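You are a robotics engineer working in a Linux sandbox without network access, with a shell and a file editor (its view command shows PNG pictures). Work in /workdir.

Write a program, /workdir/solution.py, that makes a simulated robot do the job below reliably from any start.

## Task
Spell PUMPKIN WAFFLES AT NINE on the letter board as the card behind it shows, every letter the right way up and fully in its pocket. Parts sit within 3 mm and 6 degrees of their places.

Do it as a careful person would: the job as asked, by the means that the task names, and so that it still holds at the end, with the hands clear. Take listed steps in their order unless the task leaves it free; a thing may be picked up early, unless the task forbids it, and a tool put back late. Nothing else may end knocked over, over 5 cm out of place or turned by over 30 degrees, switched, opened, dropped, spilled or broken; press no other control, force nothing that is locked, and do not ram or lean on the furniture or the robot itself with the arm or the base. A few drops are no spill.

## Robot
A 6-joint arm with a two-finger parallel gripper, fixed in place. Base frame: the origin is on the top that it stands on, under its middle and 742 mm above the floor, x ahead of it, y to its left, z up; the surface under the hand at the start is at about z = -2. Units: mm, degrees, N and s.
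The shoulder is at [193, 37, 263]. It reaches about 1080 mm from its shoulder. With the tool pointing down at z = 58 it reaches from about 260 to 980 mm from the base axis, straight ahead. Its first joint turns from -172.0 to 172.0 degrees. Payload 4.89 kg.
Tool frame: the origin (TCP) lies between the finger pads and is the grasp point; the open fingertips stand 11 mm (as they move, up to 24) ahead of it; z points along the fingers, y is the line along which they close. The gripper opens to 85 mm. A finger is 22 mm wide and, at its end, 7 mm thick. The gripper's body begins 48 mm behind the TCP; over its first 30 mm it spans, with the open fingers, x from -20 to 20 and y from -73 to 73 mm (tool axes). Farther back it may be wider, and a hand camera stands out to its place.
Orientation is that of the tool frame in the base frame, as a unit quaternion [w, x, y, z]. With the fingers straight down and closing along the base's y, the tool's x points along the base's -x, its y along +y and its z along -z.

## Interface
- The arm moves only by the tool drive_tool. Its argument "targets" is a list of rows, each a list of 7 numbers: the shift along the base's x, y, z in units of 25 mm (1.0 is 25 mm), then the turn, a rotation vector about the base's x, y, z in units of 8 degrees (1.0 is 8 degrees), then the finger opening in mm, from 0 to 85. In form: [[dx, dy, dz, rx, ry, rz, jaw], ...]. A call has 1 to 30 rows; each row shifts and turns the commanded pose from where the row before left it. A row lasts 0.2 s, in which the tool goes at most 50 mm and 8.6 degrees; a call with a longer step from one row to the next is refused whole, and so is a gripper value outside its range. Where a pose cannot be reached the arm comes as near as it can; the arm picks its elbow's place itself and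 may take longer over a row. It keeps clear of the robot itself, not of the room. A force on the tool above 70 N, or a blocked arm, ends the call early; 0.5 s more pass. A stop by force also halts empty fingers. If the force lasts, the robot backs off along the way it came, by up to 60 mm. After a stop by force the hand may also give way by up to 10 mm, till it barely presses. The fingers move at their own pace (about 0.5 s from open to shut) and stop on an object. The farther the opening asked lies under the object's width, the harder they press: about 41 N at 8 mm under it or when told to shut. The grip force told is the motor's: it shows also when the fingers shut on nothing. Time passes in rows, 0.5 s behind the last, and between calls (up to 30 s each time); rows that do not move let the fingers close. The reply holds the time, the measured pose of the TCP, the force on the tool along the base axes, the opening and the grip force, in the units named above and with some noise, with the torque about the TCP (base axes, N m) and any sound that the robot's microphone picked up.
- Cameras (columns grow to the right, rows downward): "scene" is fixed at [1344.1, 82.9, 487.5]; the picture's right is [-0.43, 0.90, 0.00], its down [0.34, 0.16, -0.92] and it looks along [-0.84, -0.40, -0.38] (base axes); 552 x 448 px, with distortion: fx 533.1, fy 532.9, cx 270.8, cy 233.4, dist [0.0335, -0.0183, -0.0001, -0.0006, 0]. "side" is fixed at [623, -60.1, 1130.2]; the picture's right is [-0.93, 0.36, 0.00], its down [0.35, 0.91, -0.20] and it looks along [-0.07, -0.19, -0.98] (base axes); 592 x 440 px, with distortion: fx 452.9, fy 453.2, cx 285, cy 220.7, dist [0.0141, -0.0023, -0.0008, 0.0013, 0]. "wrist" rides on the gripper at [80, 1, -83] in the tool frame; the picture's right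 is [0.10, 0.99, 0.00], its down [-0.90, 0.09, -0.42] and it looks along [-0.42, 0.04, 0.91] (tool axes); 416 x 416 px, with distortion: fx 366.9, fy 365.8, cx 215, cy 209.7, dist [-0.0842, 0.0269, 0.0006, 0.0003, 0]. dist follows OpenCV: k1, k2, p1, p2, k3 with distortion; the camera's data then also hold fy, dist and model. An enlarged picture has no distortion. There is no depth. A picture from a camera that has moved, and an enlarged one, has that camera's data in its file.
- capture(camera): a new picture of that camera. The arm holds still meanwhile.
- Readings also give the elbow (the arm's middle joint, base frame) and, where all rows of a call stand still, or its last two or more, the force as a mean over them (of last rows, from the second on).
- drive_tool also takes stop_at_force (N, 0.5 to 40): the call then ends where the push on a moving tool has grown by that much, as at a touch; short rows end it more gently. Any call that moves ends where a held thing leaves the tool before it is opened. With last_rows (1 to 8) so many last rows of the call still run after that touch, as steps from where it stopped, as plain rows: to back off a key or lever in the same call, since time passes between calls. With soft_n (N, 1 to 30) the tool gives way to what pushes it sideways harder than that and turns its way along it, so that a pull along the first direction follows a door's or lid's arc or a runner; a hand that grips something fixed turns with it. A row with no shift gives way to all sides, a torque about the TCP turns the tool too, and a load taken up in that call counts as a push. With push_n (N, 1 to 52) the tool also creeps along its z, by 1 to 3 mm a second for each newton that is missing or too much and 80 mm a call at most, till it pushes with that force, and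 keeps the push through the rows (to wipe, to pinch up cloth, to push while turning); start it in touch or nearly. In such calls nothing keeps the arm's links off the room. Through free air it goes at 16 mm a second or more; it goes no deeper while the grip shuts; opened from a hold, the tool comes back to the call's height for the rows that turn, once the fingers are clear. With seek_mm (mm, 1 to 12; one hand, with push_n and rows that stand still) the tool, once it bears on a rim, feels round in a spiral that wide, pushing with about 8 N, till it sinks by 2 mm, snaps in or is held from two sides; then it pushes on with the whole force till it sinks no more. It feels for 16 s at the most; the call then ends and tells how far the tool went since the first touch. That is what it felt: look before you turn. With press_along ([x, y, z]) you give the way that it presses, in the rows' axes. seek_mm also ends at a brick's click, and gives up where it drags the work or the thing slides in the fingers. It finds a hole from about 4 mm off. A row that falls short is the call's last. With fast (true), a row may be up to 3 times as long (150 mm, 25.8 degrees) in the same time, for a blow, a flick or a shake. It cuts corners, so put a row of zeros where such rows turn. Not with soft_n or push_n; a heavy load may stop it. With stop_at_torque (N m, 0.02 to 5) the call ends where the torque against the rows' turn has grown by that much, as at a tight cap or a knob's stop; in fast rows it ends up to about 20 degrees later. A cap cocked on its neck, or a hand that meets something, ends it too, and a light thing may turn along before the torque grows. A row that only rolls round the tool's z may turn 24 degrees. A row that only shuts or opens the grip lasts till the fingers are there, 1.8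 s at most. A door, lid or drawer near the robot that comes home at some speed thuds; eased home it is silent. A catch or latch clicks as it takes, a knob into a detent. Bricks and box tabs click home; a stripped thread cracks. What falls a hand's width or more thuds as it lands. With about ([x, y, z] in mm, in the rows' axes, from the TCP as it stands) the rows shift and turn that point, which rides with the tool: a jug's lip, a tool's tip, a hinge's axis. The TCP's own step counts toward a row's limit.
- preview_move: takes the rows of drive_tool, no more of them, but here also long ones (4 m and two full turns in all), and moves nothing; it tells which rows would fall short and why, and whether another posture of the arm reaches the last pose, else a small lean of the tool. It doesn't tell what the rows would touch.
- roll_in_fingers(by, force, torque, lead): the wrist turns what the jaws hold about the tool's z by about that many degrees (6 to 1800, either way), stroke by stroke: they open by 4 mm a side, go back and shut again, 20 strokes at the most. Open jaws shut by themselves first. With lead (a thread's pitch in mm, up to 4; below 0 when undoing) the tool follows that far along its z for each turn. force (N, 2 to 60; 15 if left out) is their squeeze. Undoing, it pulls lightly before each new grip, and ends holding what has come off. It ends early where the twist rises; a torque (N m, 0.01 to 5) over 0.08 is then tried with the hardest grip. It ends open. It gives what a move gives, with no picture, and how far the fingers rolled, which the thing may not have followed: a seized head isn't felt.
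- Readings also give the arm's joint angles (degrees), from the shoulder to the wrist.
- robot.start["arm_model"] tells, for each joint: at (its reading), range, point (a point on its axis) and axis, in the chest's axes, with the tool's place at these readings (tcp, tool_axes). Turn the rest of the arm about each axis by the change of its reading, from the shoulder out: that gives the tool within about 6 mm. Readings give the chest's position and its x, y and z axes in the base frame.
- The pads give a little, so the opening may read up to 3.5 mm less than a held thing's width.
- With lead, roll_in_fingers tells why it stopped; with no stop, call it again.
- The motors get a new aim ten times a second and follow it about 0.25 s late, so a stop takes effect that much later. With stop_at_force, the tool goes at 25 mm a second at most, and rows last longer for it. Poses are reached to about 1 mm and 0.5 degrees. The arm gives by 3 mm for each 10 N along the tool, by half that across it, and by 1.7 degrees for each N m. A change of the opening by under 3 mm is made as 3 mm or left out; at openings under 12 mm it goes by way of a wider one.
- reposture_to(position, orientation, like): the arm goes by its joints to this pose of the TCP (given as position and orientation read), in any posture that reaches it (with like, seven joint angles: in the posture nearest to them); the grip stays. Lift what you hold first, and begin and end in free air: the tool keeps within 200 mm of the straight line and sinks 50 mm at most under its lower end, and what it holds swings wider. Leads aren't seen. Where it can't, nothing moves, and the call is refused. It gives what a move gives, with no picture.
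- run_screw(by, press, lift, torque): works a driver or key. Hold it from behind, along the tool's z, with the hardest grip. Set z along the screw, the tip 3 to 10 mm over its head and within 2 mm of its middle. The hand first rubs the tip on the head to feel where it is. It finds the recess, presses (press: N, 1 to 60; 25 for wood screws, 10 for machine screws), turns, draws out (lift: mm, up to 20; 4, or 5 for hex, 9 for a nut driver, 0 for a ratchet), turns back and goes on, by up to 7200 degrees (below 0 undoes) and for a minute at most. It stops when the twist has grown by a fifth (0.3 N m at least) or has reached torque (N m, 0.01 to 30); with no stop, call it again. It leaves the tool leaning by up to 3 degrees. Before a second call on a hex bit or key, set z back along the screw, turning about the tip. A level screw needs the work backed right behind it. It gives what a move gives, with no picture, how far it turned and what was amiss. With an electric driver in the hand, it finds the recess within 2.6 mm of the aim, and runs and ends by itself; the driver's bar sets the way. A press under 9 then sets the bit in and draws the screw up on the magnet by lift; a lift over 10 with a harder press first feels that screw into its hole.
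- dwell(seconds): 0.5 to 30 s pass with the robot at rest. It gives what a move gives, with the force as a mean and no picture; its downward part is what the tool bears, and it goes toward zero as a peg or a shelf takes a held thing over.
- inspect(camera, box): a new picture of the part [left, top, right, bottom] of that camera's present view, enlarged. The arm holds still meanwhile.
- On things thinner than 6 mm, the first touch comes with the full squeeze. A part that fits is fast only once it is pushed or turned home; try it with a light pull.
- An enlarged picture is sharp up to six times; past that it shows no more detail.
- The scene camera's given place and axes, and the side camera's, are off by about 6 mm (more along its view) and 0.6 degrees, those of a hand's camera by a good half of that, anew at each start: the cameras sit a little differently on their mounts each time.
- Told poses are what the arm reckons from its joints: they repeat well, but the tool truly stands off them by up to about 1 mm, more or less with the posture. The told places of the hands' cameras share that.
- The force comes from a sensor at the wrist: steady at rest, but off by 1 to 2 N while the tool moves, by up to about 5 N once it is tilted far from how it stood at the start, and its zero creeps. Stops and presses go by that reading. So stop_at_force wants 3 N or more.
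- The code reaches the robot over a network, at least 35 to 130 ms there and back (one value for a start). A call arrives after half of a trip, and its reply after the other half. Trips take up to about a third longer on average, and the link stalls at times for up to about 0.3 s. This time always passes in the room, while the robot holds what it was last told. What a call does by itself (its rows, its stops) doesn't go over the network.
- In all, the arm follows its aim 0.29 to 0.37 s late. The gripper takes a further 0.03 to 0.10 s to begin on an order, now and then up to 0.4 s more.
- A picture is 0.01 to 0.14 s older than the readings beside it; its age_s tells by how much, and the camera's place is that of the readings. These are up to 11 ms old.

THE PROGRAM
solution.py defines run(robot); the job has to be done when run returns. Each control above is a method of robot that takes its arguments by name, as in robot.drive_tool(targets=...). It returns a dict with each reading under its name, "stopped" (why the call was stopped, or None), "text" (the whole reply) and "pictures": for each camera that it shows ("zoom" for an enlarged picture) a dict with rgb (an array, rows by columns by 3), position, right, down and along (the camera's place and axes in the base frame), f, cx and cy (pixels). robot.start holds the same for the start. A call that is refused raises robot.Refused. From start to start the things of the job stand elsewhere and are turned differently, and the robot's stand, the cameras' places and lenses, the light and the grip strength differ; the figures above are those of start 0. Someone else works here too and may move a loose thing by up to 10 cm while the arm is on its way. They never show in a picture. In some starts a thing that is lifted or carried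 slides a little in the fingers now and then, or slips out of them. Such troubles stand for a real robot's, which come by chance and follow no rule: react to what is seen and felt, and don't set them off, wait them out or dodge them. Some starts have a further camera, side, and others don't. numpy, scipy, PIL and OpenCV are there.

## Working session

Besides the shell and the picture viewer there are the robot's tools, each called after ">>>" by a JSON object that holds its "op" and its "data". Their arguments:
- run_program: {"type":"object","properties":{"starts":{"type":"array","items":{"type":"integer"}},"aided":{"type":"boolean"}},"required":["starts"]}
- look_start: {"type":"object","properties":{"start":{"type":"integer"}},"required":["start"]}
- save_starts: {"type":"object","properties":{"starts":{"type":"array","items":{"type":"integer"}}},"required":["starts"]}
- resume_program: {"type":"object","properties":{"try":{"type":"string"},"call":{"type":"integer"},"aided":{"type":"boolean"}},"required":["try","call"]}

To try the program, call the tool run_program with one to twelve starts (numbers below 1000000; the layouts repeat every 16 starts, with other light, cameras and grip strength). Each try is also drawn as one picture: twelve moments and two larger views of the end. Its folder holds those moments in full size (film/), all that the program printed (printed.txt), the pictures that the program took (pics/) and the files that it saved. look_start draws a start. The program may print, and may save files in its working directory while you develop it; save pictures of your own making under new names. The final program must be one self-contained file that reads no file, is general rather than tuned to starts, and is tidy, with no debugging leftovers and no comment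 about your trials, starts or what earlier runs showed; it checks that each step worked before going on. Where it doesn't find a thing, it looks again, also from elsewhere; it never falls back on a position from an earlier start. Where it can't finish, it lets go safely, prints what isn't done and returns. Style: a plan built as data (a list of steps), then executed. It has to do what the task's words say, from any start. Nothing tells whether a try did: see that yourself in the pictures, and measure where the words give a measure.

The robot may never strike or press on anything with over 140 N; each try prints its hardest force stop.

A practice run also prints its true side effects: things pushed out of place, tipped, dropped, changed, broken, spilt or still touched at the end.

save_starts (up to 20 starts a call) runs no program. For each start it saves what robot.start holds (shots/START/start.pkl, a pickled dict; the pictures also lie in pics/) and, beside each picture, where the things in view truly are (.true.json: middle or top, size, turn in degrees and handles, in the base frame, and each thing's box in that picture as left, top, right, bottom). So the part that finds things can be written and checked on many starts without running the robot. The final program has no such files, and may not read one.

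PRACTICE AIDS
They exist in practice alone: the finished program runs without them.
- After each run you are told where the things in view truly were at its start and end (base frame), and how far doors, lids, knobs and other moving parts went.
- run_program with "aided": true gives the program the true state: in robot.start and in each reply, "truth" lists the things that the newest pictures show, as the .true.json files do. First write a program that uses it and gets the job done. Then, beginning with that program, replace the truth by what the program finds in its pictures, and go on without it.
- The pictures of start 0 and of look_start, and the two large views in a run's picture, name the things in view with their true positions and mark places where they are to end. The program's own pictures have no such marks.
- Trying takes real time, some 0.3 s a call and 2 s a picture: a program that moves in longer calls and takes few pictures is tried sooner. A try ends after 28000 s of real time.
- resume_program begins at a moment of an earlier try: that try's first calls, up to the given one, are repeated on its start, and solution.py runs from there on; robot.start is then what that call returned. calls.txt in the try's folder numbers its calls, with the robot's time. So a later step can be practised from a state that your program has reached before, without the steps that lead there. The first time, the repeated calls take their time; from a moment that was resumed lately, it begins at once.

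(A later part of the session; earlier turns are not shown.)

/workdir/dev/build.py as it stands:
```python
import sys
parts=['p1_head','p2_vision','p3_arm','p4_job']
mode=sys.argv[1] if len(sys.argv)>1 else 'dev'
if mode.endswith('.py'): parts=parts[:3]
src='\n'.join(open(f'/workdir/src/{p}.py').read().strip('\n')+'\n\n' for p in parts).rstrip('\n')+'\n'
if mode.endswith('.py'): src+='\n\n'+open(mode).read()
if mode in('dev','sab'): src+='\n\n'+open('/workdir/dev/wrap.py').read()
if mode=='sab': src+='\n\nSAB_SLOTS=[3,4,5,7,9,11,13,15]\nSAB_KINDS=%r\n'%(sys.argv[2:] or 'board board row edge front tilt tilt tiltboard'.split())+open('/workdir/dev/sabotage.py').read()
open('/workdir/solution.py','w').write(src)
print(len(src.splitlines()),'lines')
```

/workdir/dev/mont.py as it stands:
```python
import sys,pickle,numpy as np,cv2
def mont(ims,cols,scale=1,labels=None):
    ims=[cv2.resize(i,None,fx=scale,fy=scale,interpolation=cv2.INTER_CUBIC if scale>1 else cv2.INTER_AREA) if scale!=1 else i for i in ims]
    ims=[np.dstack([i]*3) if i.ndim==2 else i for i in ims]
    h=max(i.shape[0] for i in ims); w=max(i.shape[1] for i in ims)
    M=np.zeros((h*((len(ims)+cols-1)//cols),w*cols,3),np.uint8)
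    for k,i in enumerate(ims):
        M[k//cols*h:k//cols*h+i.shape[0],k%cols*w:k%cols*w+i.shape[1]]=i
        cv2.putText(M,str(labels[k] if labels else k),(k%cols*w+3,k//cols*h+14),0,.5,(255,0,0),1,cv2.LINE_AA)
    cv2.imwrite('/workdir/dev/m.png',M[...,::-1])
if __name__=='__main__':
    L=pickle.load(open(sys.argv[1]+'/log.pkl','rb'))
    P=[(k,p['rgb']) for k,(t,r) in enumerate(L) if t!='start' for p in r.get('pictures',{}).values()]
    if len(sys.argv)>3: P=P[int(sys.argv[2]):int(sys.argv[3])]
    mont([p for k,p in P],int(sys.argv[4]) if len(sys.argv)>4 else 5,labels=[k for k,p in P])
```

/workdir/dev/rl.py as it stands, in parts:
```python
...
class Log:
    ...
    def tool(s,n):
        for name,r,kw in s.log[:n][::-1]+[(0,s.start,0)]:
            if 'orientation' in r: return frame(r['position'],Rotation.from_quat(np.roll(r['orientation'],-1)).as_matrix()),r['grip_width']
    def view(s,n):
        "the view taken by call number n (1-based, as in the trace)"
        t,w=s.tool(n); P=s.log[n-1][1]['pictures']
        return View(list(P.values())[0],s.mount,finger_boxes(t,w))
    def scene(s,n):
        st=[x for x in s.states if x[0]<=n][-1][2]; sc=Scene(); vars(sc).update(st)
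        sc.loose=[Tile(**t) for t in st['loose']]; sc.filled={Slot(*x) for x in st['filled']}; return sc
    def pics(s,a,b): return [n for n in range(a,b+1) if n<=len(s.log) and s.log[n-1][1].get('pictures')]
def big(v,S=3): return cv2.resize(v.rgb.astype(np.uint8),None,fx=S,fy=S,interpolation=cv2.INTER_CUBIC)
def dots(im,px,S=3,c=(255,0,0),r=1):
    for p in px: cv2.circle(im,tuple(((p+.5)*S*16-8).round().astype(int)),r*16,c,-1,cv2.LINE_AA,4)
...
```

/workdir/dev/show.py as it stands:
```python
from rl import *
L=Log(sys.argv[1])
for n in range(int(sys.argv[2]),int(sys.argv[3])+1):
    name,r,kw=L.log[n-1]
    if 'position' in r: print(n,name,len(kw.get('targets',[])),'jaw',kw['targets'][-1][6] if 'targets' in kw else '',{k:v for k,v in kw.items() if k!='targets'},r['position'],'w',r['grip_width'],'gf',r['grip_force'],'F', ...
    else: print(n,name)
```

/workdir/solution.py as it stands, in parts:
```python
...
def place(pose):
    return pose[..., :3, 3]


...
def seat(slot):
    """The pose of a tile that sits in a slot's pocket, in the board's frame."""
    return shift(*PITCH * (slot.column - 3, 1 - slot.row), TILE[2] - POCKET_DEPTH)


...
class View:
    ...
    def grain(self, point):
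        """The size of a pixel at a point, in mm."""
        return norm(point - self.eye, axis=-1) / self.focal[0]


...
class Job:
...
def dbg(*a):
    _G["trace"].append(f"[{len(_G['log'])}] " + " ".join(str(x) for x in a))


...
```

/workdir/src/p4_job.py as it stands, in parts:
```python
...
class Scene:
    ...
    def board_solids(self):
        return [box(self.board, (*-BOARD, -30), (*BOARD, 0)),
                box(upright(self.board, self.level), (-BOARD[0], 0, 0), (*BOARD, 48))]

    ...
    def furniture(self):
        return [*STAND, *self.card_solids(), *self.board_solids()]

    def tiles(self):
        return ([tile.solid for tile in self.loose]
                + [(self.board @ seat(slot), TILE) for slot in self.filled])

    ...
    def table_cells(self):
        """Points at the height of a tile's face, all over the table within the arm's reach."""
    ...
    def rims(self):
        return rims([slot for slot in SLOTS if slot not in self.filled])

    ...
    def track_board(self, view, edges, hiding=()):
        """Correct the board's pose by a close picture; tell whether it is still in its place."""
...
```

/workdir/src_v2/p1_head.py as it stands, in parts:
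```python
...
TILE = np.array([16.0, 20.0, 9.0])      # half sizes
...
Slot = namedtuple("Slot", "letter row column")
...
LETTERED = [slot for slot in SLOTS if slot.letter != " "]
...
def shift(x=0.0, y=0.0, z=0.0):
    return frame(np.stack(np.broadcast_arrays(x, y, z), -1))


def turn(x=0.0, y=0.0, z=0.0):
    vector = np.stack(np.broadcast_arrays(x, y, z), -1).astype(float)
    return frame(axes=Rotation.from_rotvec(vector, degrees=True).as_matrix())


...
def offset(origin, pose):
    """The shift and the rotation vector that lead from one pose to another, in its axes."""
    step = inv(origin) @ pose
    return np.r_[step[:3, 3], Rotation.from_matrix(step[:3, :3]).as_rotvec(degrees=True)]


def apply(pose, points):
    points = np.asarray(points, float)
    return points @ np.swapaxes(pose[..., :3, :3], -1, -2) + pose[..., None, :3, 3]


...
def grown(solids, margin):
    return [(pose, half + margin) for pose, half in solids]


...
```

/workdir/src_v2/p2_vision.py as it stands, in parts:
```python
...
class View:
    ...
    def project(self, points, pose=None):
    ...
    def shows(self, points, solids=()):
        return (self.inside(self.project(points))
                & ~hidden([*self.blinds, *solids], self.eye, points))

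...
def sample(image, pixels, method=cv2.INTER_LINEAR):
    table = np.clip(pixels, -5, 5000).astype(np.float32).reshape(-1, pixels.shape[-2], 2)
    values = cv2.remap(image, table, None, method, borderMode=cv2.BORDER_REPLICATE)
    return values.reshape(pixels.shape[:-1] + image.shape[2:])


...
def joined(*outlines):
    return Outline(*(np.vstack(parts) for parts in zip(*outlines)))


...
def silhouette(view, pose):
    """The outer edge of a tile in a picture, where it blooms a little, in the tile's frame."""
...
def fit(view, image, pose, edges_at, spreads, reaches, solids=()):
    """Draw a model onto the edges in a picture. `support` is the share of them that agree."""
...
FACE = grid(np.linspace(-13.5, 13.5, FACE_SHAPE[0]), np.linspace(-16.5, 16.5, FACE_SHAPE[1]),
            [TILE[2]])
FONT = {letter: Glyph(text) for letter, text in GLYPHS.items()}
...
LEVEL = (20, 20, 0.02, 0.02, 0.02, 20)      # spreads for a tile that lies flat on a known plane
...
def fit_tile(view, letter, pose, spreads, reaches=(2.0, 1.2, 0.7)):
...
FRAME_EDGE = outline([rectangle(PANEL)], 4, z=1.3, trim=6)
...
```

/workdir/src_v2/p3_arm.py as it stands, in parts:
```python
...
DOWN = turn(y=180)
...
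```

```bash
cd /workdir && f(){ awk -v a=$2 -v b=$3 '{n=substr($1,2)+0} n>=a&&n<=b' runs/015_start$1/trace.txt | cut -c1-170; echo; }; f 26 128 146; f 23 283 306; f 25 166 187; cd dev; python3 show.py 15_26 134 143 | cut -c1-200; python3 show.py 15_23 294 298 | cut -c1-200;  python3 show.py 15_25 169 173 | cut -c1-200
```

```text
[128] insert True
[129] shows_seated True K 1.00 [-0.1  -0.44 -0.   -0.86 -0.24  0.07]
[129] == STEP put I in row 1, pocket 6 cpu 21
[129] best_grasp I at [409.72 183.84   5.55] 162 cost 2.3 jaw 56.0 tilt 0
[129] best_grasp I at [446.99 391.82   5.55] 116 cost 2.5 jaw 56.0 tilt 0
[131] note AAEEFFIILNNNORSTW
[131] best_grasp I at [409.36 183.76   5.55] 162 cost 2.1 jaw 56.0 tilt 0
[131] best_grasp I at [446.99 391.82   5.55] 116 cost 2.3 jaw 56.0 tilt 0
[135] take None
[138] measure_held True slid [ 7.3   1.09 -8.49  0.04 -2.72 -0.01] at [-7.26  1.01 30.04]
[138] track support 0.98 n 165 moved [-0.03  0.03  0.   -0.02]
[140]    lowered [0.26 0.08 9.67]
[141]    lowered [1.12 0.08 0.41]
[143] insert True
[144] shows_seated False I 0.76 [-0.58 -0.1   3.71 -0.78  5.86  0.19]
[146] shows_seated False I 0.00 [ 0.77 -0.31  1.38  0.88  4.36  0.4 ]

[283] take None
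[285] measure_held True slid [ 0.57  0.06 -0.04  0.    0.19 -0.02] at [-2.9  -0.03 24.03]
[285] track support 1.00 n 32 moved [ 0.51 -1.79  0.    0.04]
[287]    lowered [-0.15 -0.1   9.64]
[288]    lowered [-0.02 -0.24  1.07]
[290] insert True
[291] shows_seated True A 1.00 [-0.07 -0.17  0.54 -0.41 -0.77 -0.07]
[291] == STEP put T in row 3, pocket 2 cpu 34
[291] best_grasp T at [ 646.96 -528.67    5.37] -22 cost 2.3 jaw 56.0 tilt 0
[293] note EINNOT
[293] best_grasp T at [ 647.27 -528.35    5.37] -22 cost 2.1 jaw 56.0 tilt 0
[298] take RAISED the fingers did not get hold of its tile
[298] best_grasp T at [ 647.27 -528.35    5.37] -22 cost 2.8 jaw 56.0 tilt 0
[300] note EINNOT
[300] best_grasp T at [ 735.74 -531.84    5.37] -22 cost 2.1 jaw 56.0 tilt 0
[302] note EINNOT
[302] best_grasp T at [ 735.36 -530.96    5.37] -22 cost 2.1 jaw 56.0 tilt 0
[306] take None

[166] note AAEEFFIILNNNORSTW
[166] best_grasp I at [ 598.66 -461.65   -0.59] -122 cost 4.6 jaw 56.0 tilt 0
[166] best_grasp I at [ 462.75 -621.03   -0.59] 7 cost 2.8 jaw 56.0 tilt 0
[168] note AAEEFFIILNNNORSTW
[168] best_grasp I at [ 598.66 -461.65   -0.59] -122 cost 5.1 jaw 56.0 tilt 0
[168] best_grasp I at [ 462.57 -621.     -0.59] 7 cost 2.1 jaw 56.0 tilt 0
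[173] take RAISED the fingers did not get hold of its tile
[173] best_grasp I at [ 598.66 -461.65   -0.59] -122 cost 5.1 jaw 56.0 tilt 0
[173] best_grasp I at [ 462.57 -621.     -0.59] 7 cost 8.7 jaw 56.0 tilt 20
[175] note AAEEFFIILNNNORSTW
[175] best_grasp I at [ 598.54 -461.05   -0.59] -123 cost 5.1 jaw 56.0 tilt 0
[175] best_grasp I at [ 462.57 -621.     -0.59] 7 cost 9.2 jaw 56.0 tilt 20
[179] take None
[181] measure_held True slid [ 0.28  0.05 -0.96  0.03  1.45 -0.05] at [ 7.53  0.04 23.25]
[181] track support 1.00 n 136 moved [-0.02 -0.03  0.   -0.01]
[183]    lowered [0.21 0.46 9.95]
[184]    lowered [-0.25 -0.2   0.79]
[186] insert True
[187] shows_seated False I 0.96 [ 0.75 -0.34 -0.75 -1.32 -4.62 -0.  ]

134 drive_tool 2 jaw 26.0 {} [409.3, 183.7, 27.1] w 40.0 gf 28.1 F [0.1, -0.2, 1.0] t 245.9 None
135 drive_tool 6 jaw 26.0 {} [409.2, 183.6, 91.7] w 40.0 gf 28.9 F [0.4, -0.4, -0.1] t 247.8 None
136 drive_tool 16 jaw 26.0 {} [516.1, 89.5, 149.1] w 40.0 gf 28.8 F [0.0, -0.7, 0.1] t 251.7 None
137 drive_tool 15 jaw 26.0 {} [599.6, -78.4, 147.8] w 40.0 gf 28.8 F [0.2, -1.0, 0.4] t 255.4 None
138 capture
139 drive_tool 4 jaw 26.0 {} [599.8, -70.1, 118.3] w 40.0 gf 28.7 F [-0.2, -1.3, 0.5] t 257.1 None
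140 drive_tool 5 jaw 26.0 {'stop_at_force': 6} [602.4, -68.0, 101.9] w 40.0 gf 28.6 F [0.1, -0.4, 0.5] t 258.8 None
141 drive_tool 5 jaw 26.0 {'stop_at_force': 6} [604.6, -67.3, 92.9] w 40.0 gf 28.9 F [1.0, -1.6, 0.7] t 260.6 None
142 drive_tool 2 jaw 49.0 {} [604.3, -66.1, 92.4] w 48.6 gf 0.0 F [0.5, -1.2, 0.8] t 261.9 None
143 drive_tool 6 jaw 49.0 {} [593.8, -75.8, 156.1] w 48.6 gf 0.0 F [0.5, -1.1, 0.2] t 263.8 None
294 drive_tool 4 jaw 56.0 {} [647.3, -528.1, 48.8] w 56.8 gf 0.2 F [0.1, -0.5, 0.4] t 525.4 None
295 drive_tool 5 jaw 56.0 {'stop_at_force': 7} [647.4, -528.1, 27.2] w 56.8 gf 0.1 F [-0.2, -0.6, 0.9] t 527.1 None
296 drive_tool 2 jaw 26.0 {} [647.4, -528.1, 27.3] w 25.6 gf 0.1 F [-0.4, -0.7, 0.7] t 528.5 None
297 drive_tool 2 jaw 56.0 {} [647.4, -528.1, 27.2] w 56.8 gf 0.1 F [-0.4, -0.7, 1.0] t 529.8 None
298 drive_tool 5 jaw 56.0 {} [647.6, -528.5, 90.9] w 56.8 gf 0.1 F [-0.5, -0.4, 0.4] t 531.6 None
169 drive_tool 4 jaw 56.0 {} [462.9, -620.8, 43.8] w 56.4 gf 0.3 F [-0.3, 0.4, -0.5] t 312.2 None
170 drive_tool 5 jaw 56.0 {'stop_at_force': 7} [462.9, -621.1, 20.9] w 56.4 gf 0.2 F [-0.3, 0.0, -0.7] t 313.9 None
171 drive_tool 2 jaw 26.0 {} [462.9, -621.1, 20.9] w 26.4 gf 0.0 F [-0.4, 0.5, -0.5] t 315.2 None
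172 drive_tool 2 jaw 56.0 {} [462.9, -621.1, 20.8] w 56.4 gf 0.0 F [-0.4, 0.1, -0.3] t 316.4 None
173 drive_tool 5 jaw 56.0 {} [462.7, -620.6, 85.2] w 56.4 gf 0.1 F [-0.4, 0.1, -1.0] t 318.1 None
```

```bash
cd /workdir/dev && python3 rl.py 15_26 138 146 3 1
```

```text
(no output)
```

View /workdir/dev/m.png

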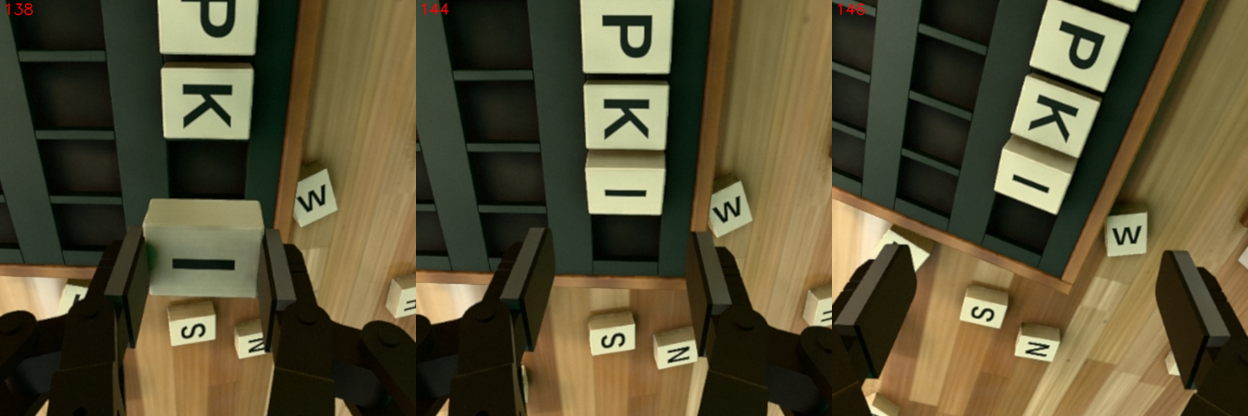

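```bash
cd /workdir/dev && cat > t24.py <<'E'
from rl import *
L=Log('15_26'); n=138; v=L.view(n); tool=L.tool(n)[0]; ims=[]
for p in ((0,0,22.8),(-7.26,1.01,30.04),(-3,0,26),(-5,0,28)):
  for a in (0,):
    pose=tool@shift(*p)@DOWN@turn(z=a); sp=np.r_[5,5,5,.1,3.1,.1]
    r=fit(v,v.blue,pose,lambda at:joined(FONT['I'].edges,silhouette(v,at)),sp,(2,1.2,.7,.7)); t=fit_tile(v,'I',pose,sp,(2,1.2,.7,.7))
    print(p,a,offset(tool@DOWN,t.pose@turn(z=a)),'score %.3f sup %.2f err %.2f'%(t.score,r.support,r.error),r.traces.tried)
    im=big(v,4); dots(im,v.project(apply(t.pose,joined(FONT['I'].edges,silhouette(v,t.pose)).points)),4,(255,0,0),2); dots(im,r.traces.pixels,4,(0,0,255),2); ims.append(im[740:1240,480:1120])
mont(ims[:2],2)
E
python3 t24.py
```

```text
(0, 0, 22.8) 0 [ -0.24   0.5  -21.73   0.04   1.55  -0.05] score 0.931 sup 1.00 err 0.14 92
(-7.26, 1.01, 30.04) 0 [ -0.24   0.51 -21.74   0.04   1.6   -0.04] score 0.931 sup 1.00 err 0.14 92
(-3, 0, 26) 0 [ -0.23   0.5  -21.75   0.04   1.58  -0.05] score 0.931 sup 1.00 err 0.14 92
(-5, 0, 28) 0 [ -0.25   0.5  -21.73   0.04   1.55  -0.05] score 0.931 sup 1.00 err 0.13 92
```

View /workdir/dev/m.png

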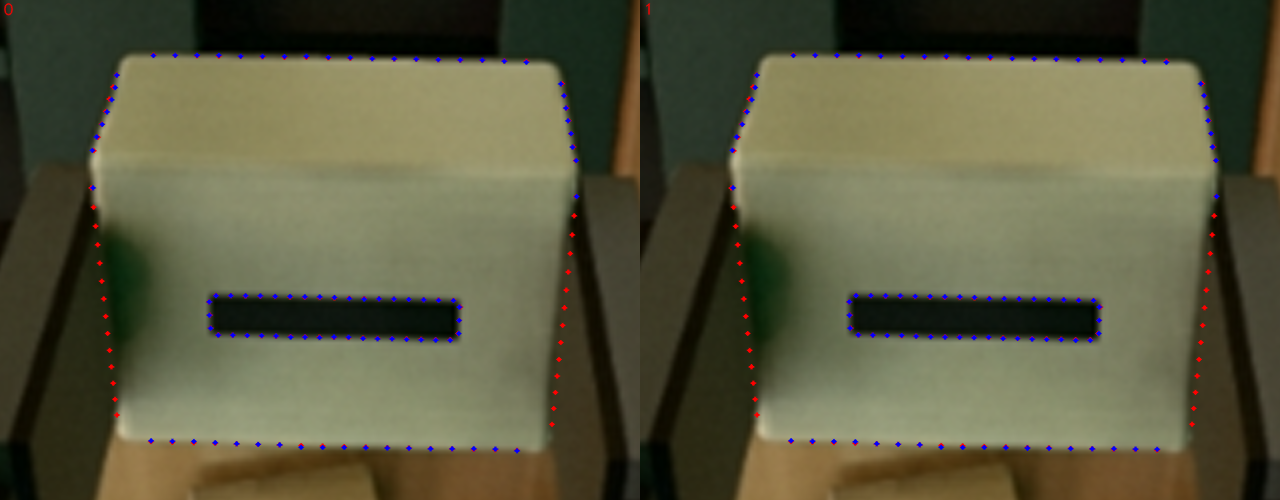

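```bash
cd /workdir && cat > dev/hook1.py <<'E'


def _zoom(job, point, radius):
    v = job.arm.view; c = v.project(point[None])[0]; r = radius / v.grain(point)
    b = np.clip(np.r_[c - r, c + r], 0, 415).round().astype(int).tolist()
    return job.robot.inspect(camera="wrist", box=b)
_take = Job.take
def _t(job, tile, grasp):
    _zoom(job, place(tile.pose), 32); dbg("ZOOM", tile.letter, tile.pose.tolist())
    return _take(job, tile, grasp)
Job.take = _t
_conf = Job.confirm
def _c(job, slot, view):
    if slot in job.scene.filled:
        _zoom(job, place(job.scene.board @ seat(slot)), 36); dbg("SEATZOOM", tuple(slot))
    else:
        job.scene.filled.add(slot)
Job.confirm = _c
E
python3 dev/build.py dev && cat dev/hook1.py >> solution.py
```

```text
1806 lines
```

>>> {"op": "run_program", "data": {"starts": [21,10]}}

```text
start 21: the program ran to its end; ended at 572 s after 383 calls; force stops 0; side effects: none; picture: runs/016_start21/film.png
truly, at the start (base frame, mm): letter p tile middle [262.0, 269.0, 2.0], turned -16.0 degrees; letter u tile middle [780.0, -262.0, 2.0], turned -110.0 degrees; letter m tile middle [755.0, -185.0, 2.0], turned -121.0 degrees; letter p tile middle [581.0, -355.0, 2.0], turned -82.0 degrees; letter k tile middle [376.0, 104.0, 2.0], turned 107.0 degrees; letter i tile middle [971.0, -142.0, 2.0], turned 35.0 degrees; letter n tile middle [338.0, 35.0, 2.0], turned 92.0 degrees; letter w tile middle [631.0, 11.0, 2.0], turned -100.0 degrees; letter a tile middle [486.0, -292.0, 2.0], turned -41.0 degrees; letter f tile middle [509.0, 244.0, 2.0], turned -136.0 degrees; letter f tile middle [180.0, -112.0, 2.0], turned 136.0 degrees; letter l tile middle [877.0, -197.0, 2.0], turned 23.0 degrees; letter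 e tile middle [783.0, -108.0, 2.0], turned 24.0 degrees; letter s tile middle [413.0, -345.0, 2.0], turned -103.0 degrees; letter a tile middle [717.0, -47.0, 2.0], turned -91.0 degrees; letter t tile middle [406.0, -237.0, 2.0], turned 56.0 degrees
truly, at the end (base frame, mm): letter p tile middle [567.0, -73.0, 60.0], turned -38.0 degrees; letter u tile middle [507.0, -27.0, 60.0], turned -38.0 degrees; letter m tile middle [537.0, -50.0, 60.0], turned -38.0 degrees; letter p tile middle [477.0, -4.0, 60.0], turned -38.0 degrees; letter k tile middle [598.0, -97.0, 60.0], turned -38.0 degrees; letter i tile middle [518.0, -201.0, 32.0], turned -38.0 degrees; letter n tile middle [547.0, -224.0, 32.0], turned -38.0 degrees; letter w tile middle [437.0, -56.0, 46.0], turned -38.0 degrees; letter a tile middle [397.0, -107.0, 32.0], turned -38.0 degrees; letter f tile middle [497.0, -102.0, 46.0], turned -38.0 degrees; letter f tile middle [527.0, -125.0, 46.0], turned -38.0 degrees; letter l tile middle [558.0, -149.0, 46.0], turned -38.0 degrees; letter e tile middle [588.0, -172.0, 46.0], turned -38.0 degrees; letter s tile middle [618.0, -195.0, 46.0], turned -38.0 degrees; letter a tile middle [468.0, -79.0, 46.0], turned -38.0 degrees; letter t tile middle [428.0, -131.0, 32.0], turned -38.0 degrees
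Done.

start 10: the program ran to its end; ended at 1950 s after 1101 calls; force stops 0; side effects: none; picture: runs/016_start10/film.png
truly, at the start (base frame, mm): letter p tile middle [213.0, 219.0, 5.0], turned -49.0 degrees; letter u tile middle [475.0, -427.0, 5.0], turned 27.0 degrees; letter m tile middle [827.0, -272.0, 5.0], turned 146.0 degrees; letter p tile middle [523.0, 276.0, 5.0], turned -76.0 degrees; letter k tile middle [827.0, -508.0, 5.0], turned 142.0 degrees; letter i tile middle [409.0, 183.0, 5.0], turned 162.0 degrees; letter n tile middle [800.0, -175.0, 5.0], turned -42.0 degrees; letter w tile middle [714.0, -42.0, 5.0], turned 68.0 degrees; letter a tile middle [819.0, -414.0, 5.0], turned 97.0 degrees; letter f tile middle [896.0, -48.0, 5.0], turned -131.0 degrees; letter f tile middle [640.0, -216.0, 5.0], turned 110.0 degrees; letter l tile middle [551.0, -372.0, 5.0], turned -144.0 degrees; letter e tile middle [628.0, -485.0, 5.0], turned -23.0 degrees; letter s tile middle [732.0, -194.0, 5.0], turned 134.0 degrees; letter a tile middle [329.0, 188.0, 5.0], turned 131.0 degrees; letter t tile middle [298.0, -194.0, 5.0], turned 103.0 degrees
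truly, at the end (base frame, mm): letter p tile middle [562.0, -11.0, 63.0], turned -47.0 degrees; letter u tile middle [506.0, -373.0, 12.0], turned -22.0 degrees; letter m tile middle [535.0, 17.0, 63.0], turned -46.0 degrees; letter p tile middle [484.0, 72.0, 63.0], turned -47.0 degrees; letter k tile middle [587.0, -39.0, 63.0], turned -47.0 degrees; letter i tile middle [613.0, -66.0, 63.0], turned -47.0 degrees; letter n tile middle [639.0, -93.0, 63.0], turned -47.0 degrees; letter w tile middle [436.0, 28.0, 49.0], turned -46.0 degrees; letter a tile middle [387.0, -17.0, 35.0], turned -47.0 degrees; letter f tile middle [513.0, -56.0, 49.0], turned -47.0 degrees; letter f tile middle [488.0, -28.0, 49.0], turned -47.0 degrees; letter l tile middle [539.0, -84.0, 49.0], turned -47.0 degrees; letter e tile middle [566.0, -111.0, 49.0], turned -47.0 degrees; letter s tile middle [591.0, -138.0, 49.0], turned -47.0 degrees; letter a tile middle [461.0, 0.0, 49.0], turned -47.0 degrees; letter t tile middle [413.0, -45.0, 35.0], turned -47.0 degrees
Setback in 'put U in row 1, pocket 2': the U slipped out of the fingers
Setback in 'put U in row 1, pocket 2': its tile is not found
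Setback in 'put U in row 1, pocket 2': its tile is not found
Setback in 'put E in row 2, pocket 6': the E slipped out of the fingers
Setback in 'put E in row 2, pocket 6': the E slipped out of the fingers
Setback in 'put U in row 1, pocket 2': its tile is not found
Setback in 'put U in row 1, pocket 2': its tile is not found
Setback in 'put U in row 1, pocket 2': its tile is not found
solution.py", line 1398, in examine
    views.append(self.look_from(poses[np.argsort(-merit)]))
                 ~~~~~~~~~~~~~~^^^^^^^^^^^^^^^^^^^^^^^^^^^
  File "solution.py", line 1251, in look_from
    return self.arm.look()
           ~~~~~~~~~~~~~^^
  File "solution.py", line 897, in look
    picture = self.robot.capture(camera="wrist")["pictures"]["wrist"]
              ~~~~~~~~~~~~~~~~~~^^^^^^^^^^^^^^^^
  File "solution.py", line 1724, in call
    if len(_G["log"]) > 1100: raise RuntimeError("call cap")
                              ^^^^^^^^^^^^^^^^^^^^^^^^^^^^^^
RuntimeError: call cap
```

```bash
cd /workdir/dev && cat > t25.py <<'E'
from rl import *
ims=[]
for run in ('16_21','16_10'):
    L=Log(run); R=[]; A=[]; S=[]
    for l in L.trace:
        m=re.match(r'\[(\d+)\] ZOOM (\w) (.*)',l)
        if m:
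            n=int(m[1]); v=L.view(n); pose=np.array(eval(m[3])); c=m[2]
            if not R and not A:
                P=L.log[n-1][1]['pictures']; print({k:{a:(b.shape if a=='rgb' else b) for a,b in p.items()} for k,p in P.items()},offset(L.view(n-1).told,v.told))
            b=fit(v,v.blue,pose,lambda p:silhouette(v,p),LEVEL,(1,.5,.5)); a=fit(v,v.blue,pose,lambda p:FONT[c].edges,LEVEL,(1,.5,.5))
            o=offset(b.pose,a.pose)[:2]; e=apply(inv(pose),[v.eye])[0]
            (A if c in 'IN' else R).append(np.r_[o,np.sign(e[0]),b.support])
            if c in 'IN' and len(A)<3: ims.append(cv2.resize(v.rgb.astype(np.uint8),(400,400)))
        m=re.match(r'\[(\d+)\] SEATZOOM (.*)',l)
        if m:
            n=int(m[1]); v=L.view(n); s=Slot(*eval(m[2])); p=L.scene(n).board@seat(s)
            t=fit_tile(v,s.letter,p,(2,)*6,(2,1.2,.7,.7)); S.append(np.r_[offset(p,t.pose),t.score])
    R=np.array(R); S=np.array(S); print(run,'known',R.mean(0),R.std(0),abs(R).max(0),'\n',np.array(A).round(2).tolist(),'\nseat',S.mean(0),S.std(0),abs(S).max(0),S[:,-1].min())
mont(ims,4)
E
python3 t25.py
```

```text
{'zoom': {'position': array([ 574.8, -279.9,  170.3]), 'right': array([0.99, 0.13, 0.01]), 'down': array([ 0.11, -0.91,  0.39]), 'along': array([ 0.06, -0.39, -0.92]), 'f': 1157.4, 'cx': 240.9, 'cy': 155.7, 'age_s': 0.03, 'rgb': (416, 416, 3)}} [ 0.04 -0.31 -0.02 -0.04  0.   -0.07]
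16_21 known [ 0.08 -0.01 -0.88  0.93] [0.05 0.03 0.48 0.07] [0.15 0.08 1.   1.  ] 
 [[0.17, 0.03, -1.0, 0.96], [0.14, -0.06, -1.0, 0.99], [0.15, -0.04, -1.0, 0.94], [0.16, 0.02, -1.0, 1.0], [0.07, -0.05, -1.0, 1.0]] 
seat [-0.33 -1.18 -0.52 -0.22  0.23 -0.02  0.99] [0.46 0.78 1.24 1.36 1.3  0.17 0.01] [1.41 3.41 5.14 5.81 4.52 0.61 1.  ] 0.9755614025507982
{'zoom': {'position': array([542.7, 199. , 176.9]), 'right': array([-0.96, -0.29, -0.02]), 'down': array([-0.28,  0.88,  0.38]), 'along': array([-0.09,  0.37, -0.92]), 'f': 1202.6, 'cx': 184.7, 'cy': 160.9, 'age_s': 0.035, 'rgb': (416, 416, 3)}} [ 0.13 -0.1   0.06 -0.   -0.    0.01]
16_10 known [-0.04 -0.    0.16  0.97] [0.1  0.05 0.99 0.07] [0.19 0.11 1.   1.  ] 
 [[0.13, 0.06, -1.0, 0.95], [0.13, -0.05, -1.0, 1.0], [0.11, -0.03, -1.0, 0.9], [0.14, 0.05, -1.0, 1.0], [0.08, -0.05, -1.0, 1.0]] 
seat [ 0.04 -0.53 -1.44 -1.47 -0.16  0.05  0.98] [0.91 1.14 2.08 2.47 2.14 0.36 0.01] [1.83 3.72 6.5  7.73 5.69 1.02 1.  ] 0.9621361331705216
```

View /workdir/dev/m.png

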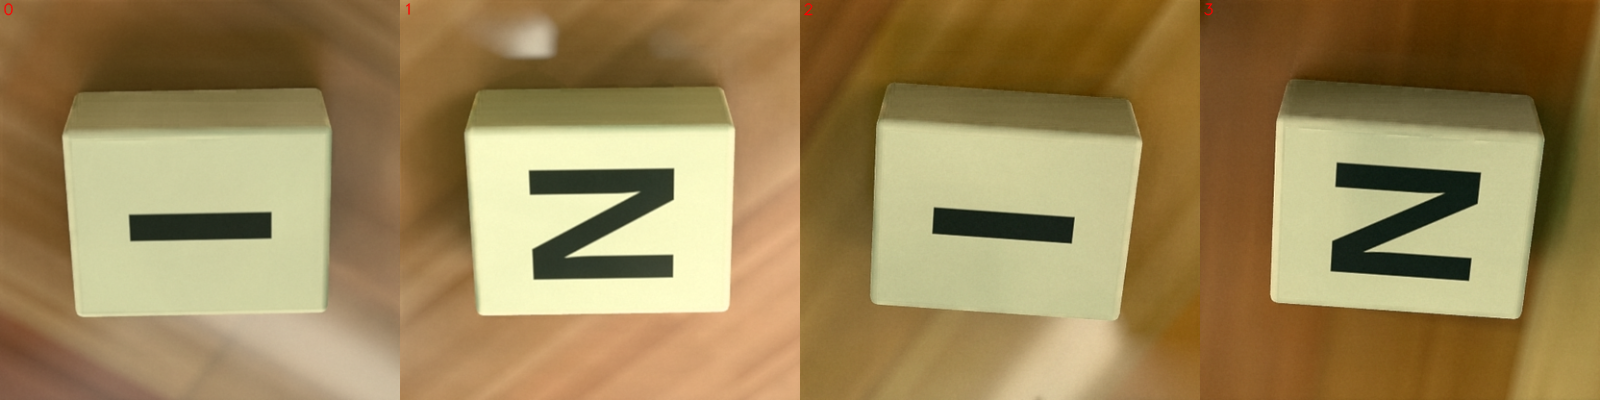

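```bash
cd /workdir/dev && cat > t26.py <<'E'
from rl import *
for st in (14,19,21,23,25,26):
    L=Log(f'15_{st}'); n0=[x[0] for x in L.states if x[1].startswith('check')][0]; sc=L.scene(10000); R={k:[] for k in 'abc'}
    for l in L.trace:
        m=re.match(r'\[(\d+)\] track',l)
        if not m or int(m[1])<=n0 or int(m[1])>n0+25: continue
        n=int(m[1]); v=L.view(n); sc.filled=set(LETTERED); sc.track_board(v,joined(FRAME_EDGE,sc.rims()))
        for s in LETTERED:
            p=sc.board@seat(s)
            if not v.shows(apply(p,FACE*1.2)).all(): continue
            others=[(sc.board@seat(o),TILE+1) for o in LETTERED if o!=s]
            for k,sp,sol in (('a',(2,)*6,[]),('b',(2,)*6,grown(sc.board_solids(),1)+others),('c',LEVEL,grown(sc.board_solids(),1)+others)):
                r=fit(v,v.blue,p,lambda at:joined(FONT[s.letter].edges,silhouette(v,at)),sp,(2,1.2,.7,.7),sol); R[k].append(np.r_[offset(p,r.pose),r.support])
    for k in R: A=np.array(R[k]); print(st,k,len(A),'mean',A.mean(0),'max',abs(A).max(0)[:6],'%.2f'%A[:,6].min())
E
python3 t26.py
```

```text
14 a 29 mean [-0.32 -0.64 -1.8  -1.72 -0.03  0.03  0.96] max [1.55 2.08 4.21 4.99 5.48 0.56] 0.79
14 b 29 mean [-0.34 -0.15 -0.37 -0.52 -0.05  0.02  0.99] max [1.09 0.65 1.54 1.9  1.18 0.57] 0.95
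14 c 29 mean [-0.37 -0.   -0.   -0.    0.    0.03  0.99] max [0.93 0.58 0.   0.   0.   0.34] 0.95
19 a 31 mean [ 0.   -0.86 -2.28 -0.52  0.05  0.03  0.92] max [2.46 2.8  4.94 1.93 5.07 0.34] 0.79
19 b 31 mean [ 0.05 -0.38 -1.12 -0.33 -0.23  0.08  0.98] max [1.   0.96 1.87 1.48 1.71 0.48] 0.92
19 c 31 mean [ 0.07 -0.02 -0.    0.   -0.    0.05  0.98] max [0.79 0.22 0.   0.   0.   0.39] 0.92
21 a 31 mean [-0.42 -0.71 -2.3  -1.52  0.2   0.02  0.95] max [2.02 2.37 4.3  4.96 4.28 0.69] 0.80
21 b 31 mean [-0.26 -0.23 -0.83 -0.5  -0.05 -0.03  0.99] max [1.28 0.91 1.65 1.58 1.39 0.39] 0.96
21 c 31 mean [-0.21 -0.05 -0.   -0.   -0.   -0.03  0.99] max [0.81 0.26 0.   0.   0.   0.32] 0.96
23 a 28 mean [-0.26 -0.41 -2.32 -0.95 -0.07 -0.02  0.95] max [2.05 2.33 5.06 3.02 6.19 0.44] 0.83
23 b 28 mean [-0.22 -0.15 -0.96 -0.73 -0.04 -0.03  0.99] max [1.03 0.73 2.   2.2  0.96 0.33] 0.94
23 c 28 mean [-0.16 -0.02 -0.   -0.   -0.   -0.05  0.99] max [0.68 0.23 0.   0.   0.   0.22] 0.94
25 a 29 mean [-0.35 -0.86 -1.22 -1.12  0.44 -0.01  0.88] max [3.58 2.1  4.42 5.07 5.09 0.48] 0.71
25 b 29 mean [-0.25 -0.43  0.   -0.14 -0.06 -0.01  0.94] max [1.39 0.96 2.4  1.6  3.12 0.53] 0.82
25 c 29 mean [-0.22 -0.31  0.    0.   -0.   -0.02  0.94] max [1.24 0.57 0.   0.   0.   0.25] 0.82
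26 a 30 mean [ 0.23 -0.62 -1.53 -0.26  0.37 -0.03  0.91] max [2.12 2.09 3.95 1.46 2.51 0.62] 0.72
26 b 30 mean [ 0.18 -0.41 -0.96 -0.24  0.39 -0.05  0.99] max [1.33 1.   2.01 1.19 3.05 0.59] 0.96
26 c 30 mean [ 0.15 -0.06 -0.    0.    0.   -0.04  0.99] max [0.79 0.45 0.   0.   0.   0.32] 0.94
```

```bash
cd /workdir && grep -v "ZOOM\|\] note\|suspects \[\]\|best_grasp" runs/016_start10/trace.txt | awk '/STEP put U/{f=1} f' | head -22 | cut -c1-170; cd dev; python3 rl.py 16_10 76 92 4 0.8
```

```text
[62] == STEP put U in row 1, pocket 2 cpu 15
[69] take None
[70]    reply: stopped in row 6: the held thing left the tool; the commanded pose is now the measured one {} F [0.6, 0.7, 0.1] w 25.6 t 126.1
[71] insert RAISED the U slipped out of the fingers
[73] suspects [[505.0, -376.0, 14.0]]
[75] examine [ 504.72 -375.93   14.33] -> None
[77] suspects [[501.0, -376.0, 14.0]]
[85] suspects [[1146.0, -381.0, 14.0]]
[87] examine [1146.12 -380.54   14.33] -> None
[89] suspects [[1164.0, -546.0, 14.0], [1096.0, -487.0, 14.0], [1068.0, -447.0, 14.0]]
[91] suspects [[1159.0, -460.0, 14.0]]
[91] examine [1067.53 -447.31   14.33] -> None
[93] suspects [[1171.0, -480.0, 14.0]]
[93] examine [1096.1  -487.12   14.33] -> None
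[93] examine [1164.42 -546.34   14.33] -> None
[105] suspects [[180.0, 645.0, 14.0]]
[107] suspects [[255.0, 611.0, 14.0]]
[107] examine [180.04 644.63  14.33] -> None
[113] suspects [[1208.0, -493.0, 14.0], [1127.0, -398.0, 14.0]]
[115] suspects [[1136.0, -386.0, 14.0], [1179.0, -467.0, 14.0]]
[121] fit_block [1125.02 -402.77   -3.02] up [ 0.23  0.94 -0.26] heading 113 fill -0.14
[121] examine [1127.43 -398.29   14.33] -> None
```

View /workdir/dev/m.png

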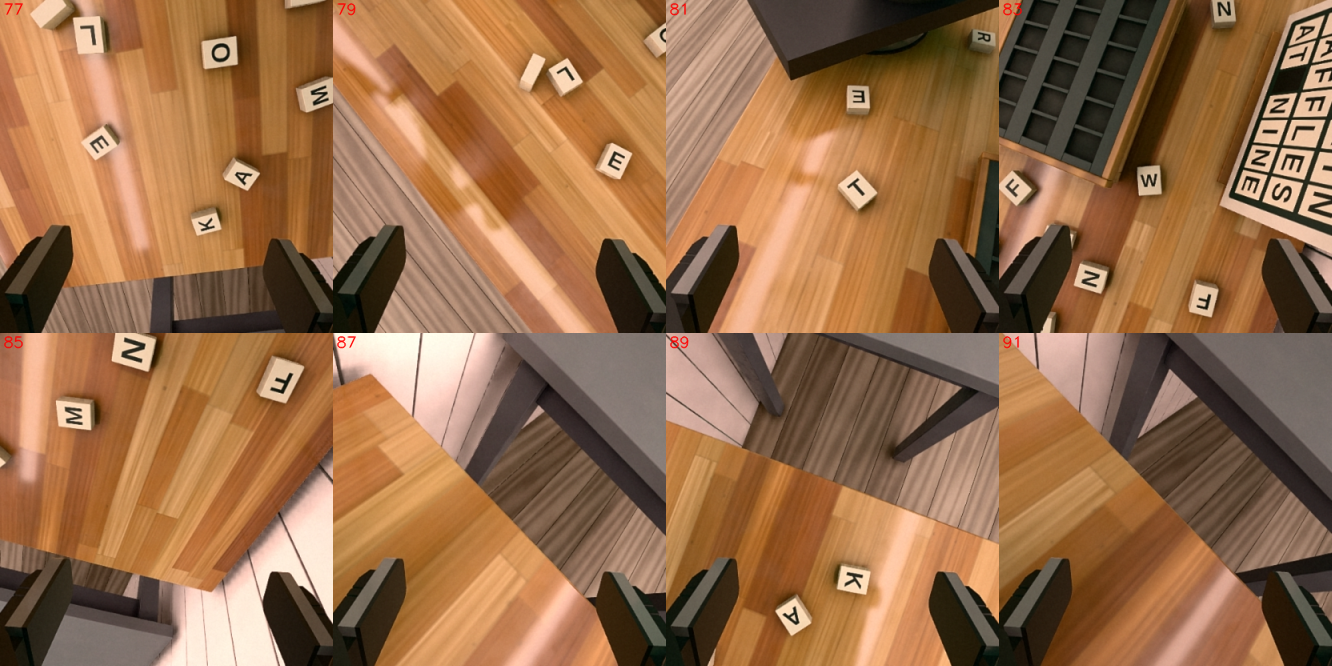

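```bash
cd /workdir/dev && cat > t27.py <<'E'
from rl import *
D={}
for run in '16_10 14_11 15_13 15_14 15_15 15_19 15_20 15_21 15_23 15_25 15_26'.split():
    L=Log(run); n1=[x[0] for x in L.states if x[1].startswith('put P')][0]; sc=L.scene(n1); C=[];W=[]
    for n in L.pics(4,n1):
        v=L.view(n)
        for t in sc.loose:
            P=apply(t.pose,FACE)
            if v.shows(P,sc.furniture()).all() and v.grain(P[0])<1.5:
                c=sample(v.rgb,v.project(P)); C.append(np.median(c[FONT[t.letter].soft>-.05],0))
        P=sc.table_cells(); P=P[Delaunay(sc.ground).find_simplex(P[:,:2])>=0]; P=P[v.shows(P,grown(sc.furniture()+sc.tiles(),10))]
        if len(P): W+=list(sample(v.rgb,v.project(P)))
    C=np.array(C);W=np.array(W)+1;q=lambda a,p=(2,50,98):np.percentile(a,p)
    print(run,len(C),'paper',np.median(C,0).round(),'blue',q(C[:,2]).round(),'b/r',q(C[:,2]/C[:,0]),'g/r',q(C[:,1]/C[:,0]),'| wood blue',q(W[:,2],(50,90,98)).round(),'b/r',q(W[:,2]/W[:,0],(50,90,98)),'g/r',q(W[:,1]/W[:,0],(50,90,98)))
E
python3 t27.py
```

```text
16_10 42 paper [244. 211. 177.] blue [126. 177. 197.] b/r [0.71 0.73 0.77] g/r [0.86 0.87 0.91] | wood blue [ 72. 104. 144.] b/r [0.39 0.48 0.59] g/r [0.68 0.72 0.75]
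14_11 64 paper [249. 243. 218.] blue [179. 218. 235.] b/r [0.84 0.87 0.92] g/r [0.97 0.98 1.  ] | wood blue [ 56. 100. 164.] b/r [0.32 0.48 0.72] g/r [0.83 0.87 0.9 ]
15_13 55 paper [186. 193. 195.] blue [148. 195. 225.] b/r [1.03 1.05 1.07] g/r [1.03 1.04 1.08] | wood blue [ 83. 130. 172.] b/r [0.67 0.82 0.97] g/r [0.91 0.95 0.98]
15_14 78 paper [235. 231. 185.] blue [147. 185. 222.] b/r [0.77 0.79 0.87] g/r [0.98 0.99 1.02] | wood blue [ 64.  99. 143.] b/r [0.4  0.51 0.66] g/r [0.81 0.86 0.9 ]
15_15 56 paper [230. 230. 195.] blue [145. 195. 222.] b/r [0.83 0.85 0.87] g/r [0.99 1.   1.03] | wood blue [ 78. 131. 170.] b/r [0.38 0.54 0.71] g/r [0.75 0.82 0.94]
15_19 75 paper [215. 212. 200.] blue [156. 200. 249.] b/r [0.91 0.93 0.98] g/r [0.97 0.98 1.  ] | wood blue [ 80. 119. 168.] b/r [0.5  0.63 0.78] g/r [0.86 0.89 0.93]
15_20 70 paper [210. 198. 177.] blue [142. 177. 217.] b/r [0.83 0.85 0.86] g/r [0.93 0.94 0.97] | wood blue [ 68. 106. 144.] b/r [0.51 0.63 0.73] g/r [0.84 0.87 0.89]
15_21 78 paper [222. 213. 187.] blue [155. 187. 208.] b/r [0.81 0.83 0.85] g/r [0.95 0.96 0.98] | wood blue [ 87. 123. 153.] b/r [0.54 0.64 0.76] g/r [0.75 0.8  0.84]
15_23 49 paper [204. 217. 188.] blue [134. 188. 215.] b/r [0.91 0.92 0.94] g/r [1.05 1.07 1.12] | wood blue [ 79. 125. 165.] b/r [0.58 0.71 0.84] g/r [0.97 1.01 1.03]
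15_25 71 paper [203. 217. 184.] blue [146. 184. 210.] b/r [0.89 0.91 0.93] g/r [1.07 1.07 1.11] | wood blue [ 77. 124. 173.] b/r [0.5  0.63 0.79] g/r [0.91 0.96 0.98]
15_26 61 paper [211. 215. 172.] blue [145. 172. 189.] b/r [0.78 0.81 0.84] g/r [0.97 1.02 1.06] | wood blue [ 84. 129. 172.] b/r [0.53 0.63 0.77] g/r [0.84 0.89 0.92]
```

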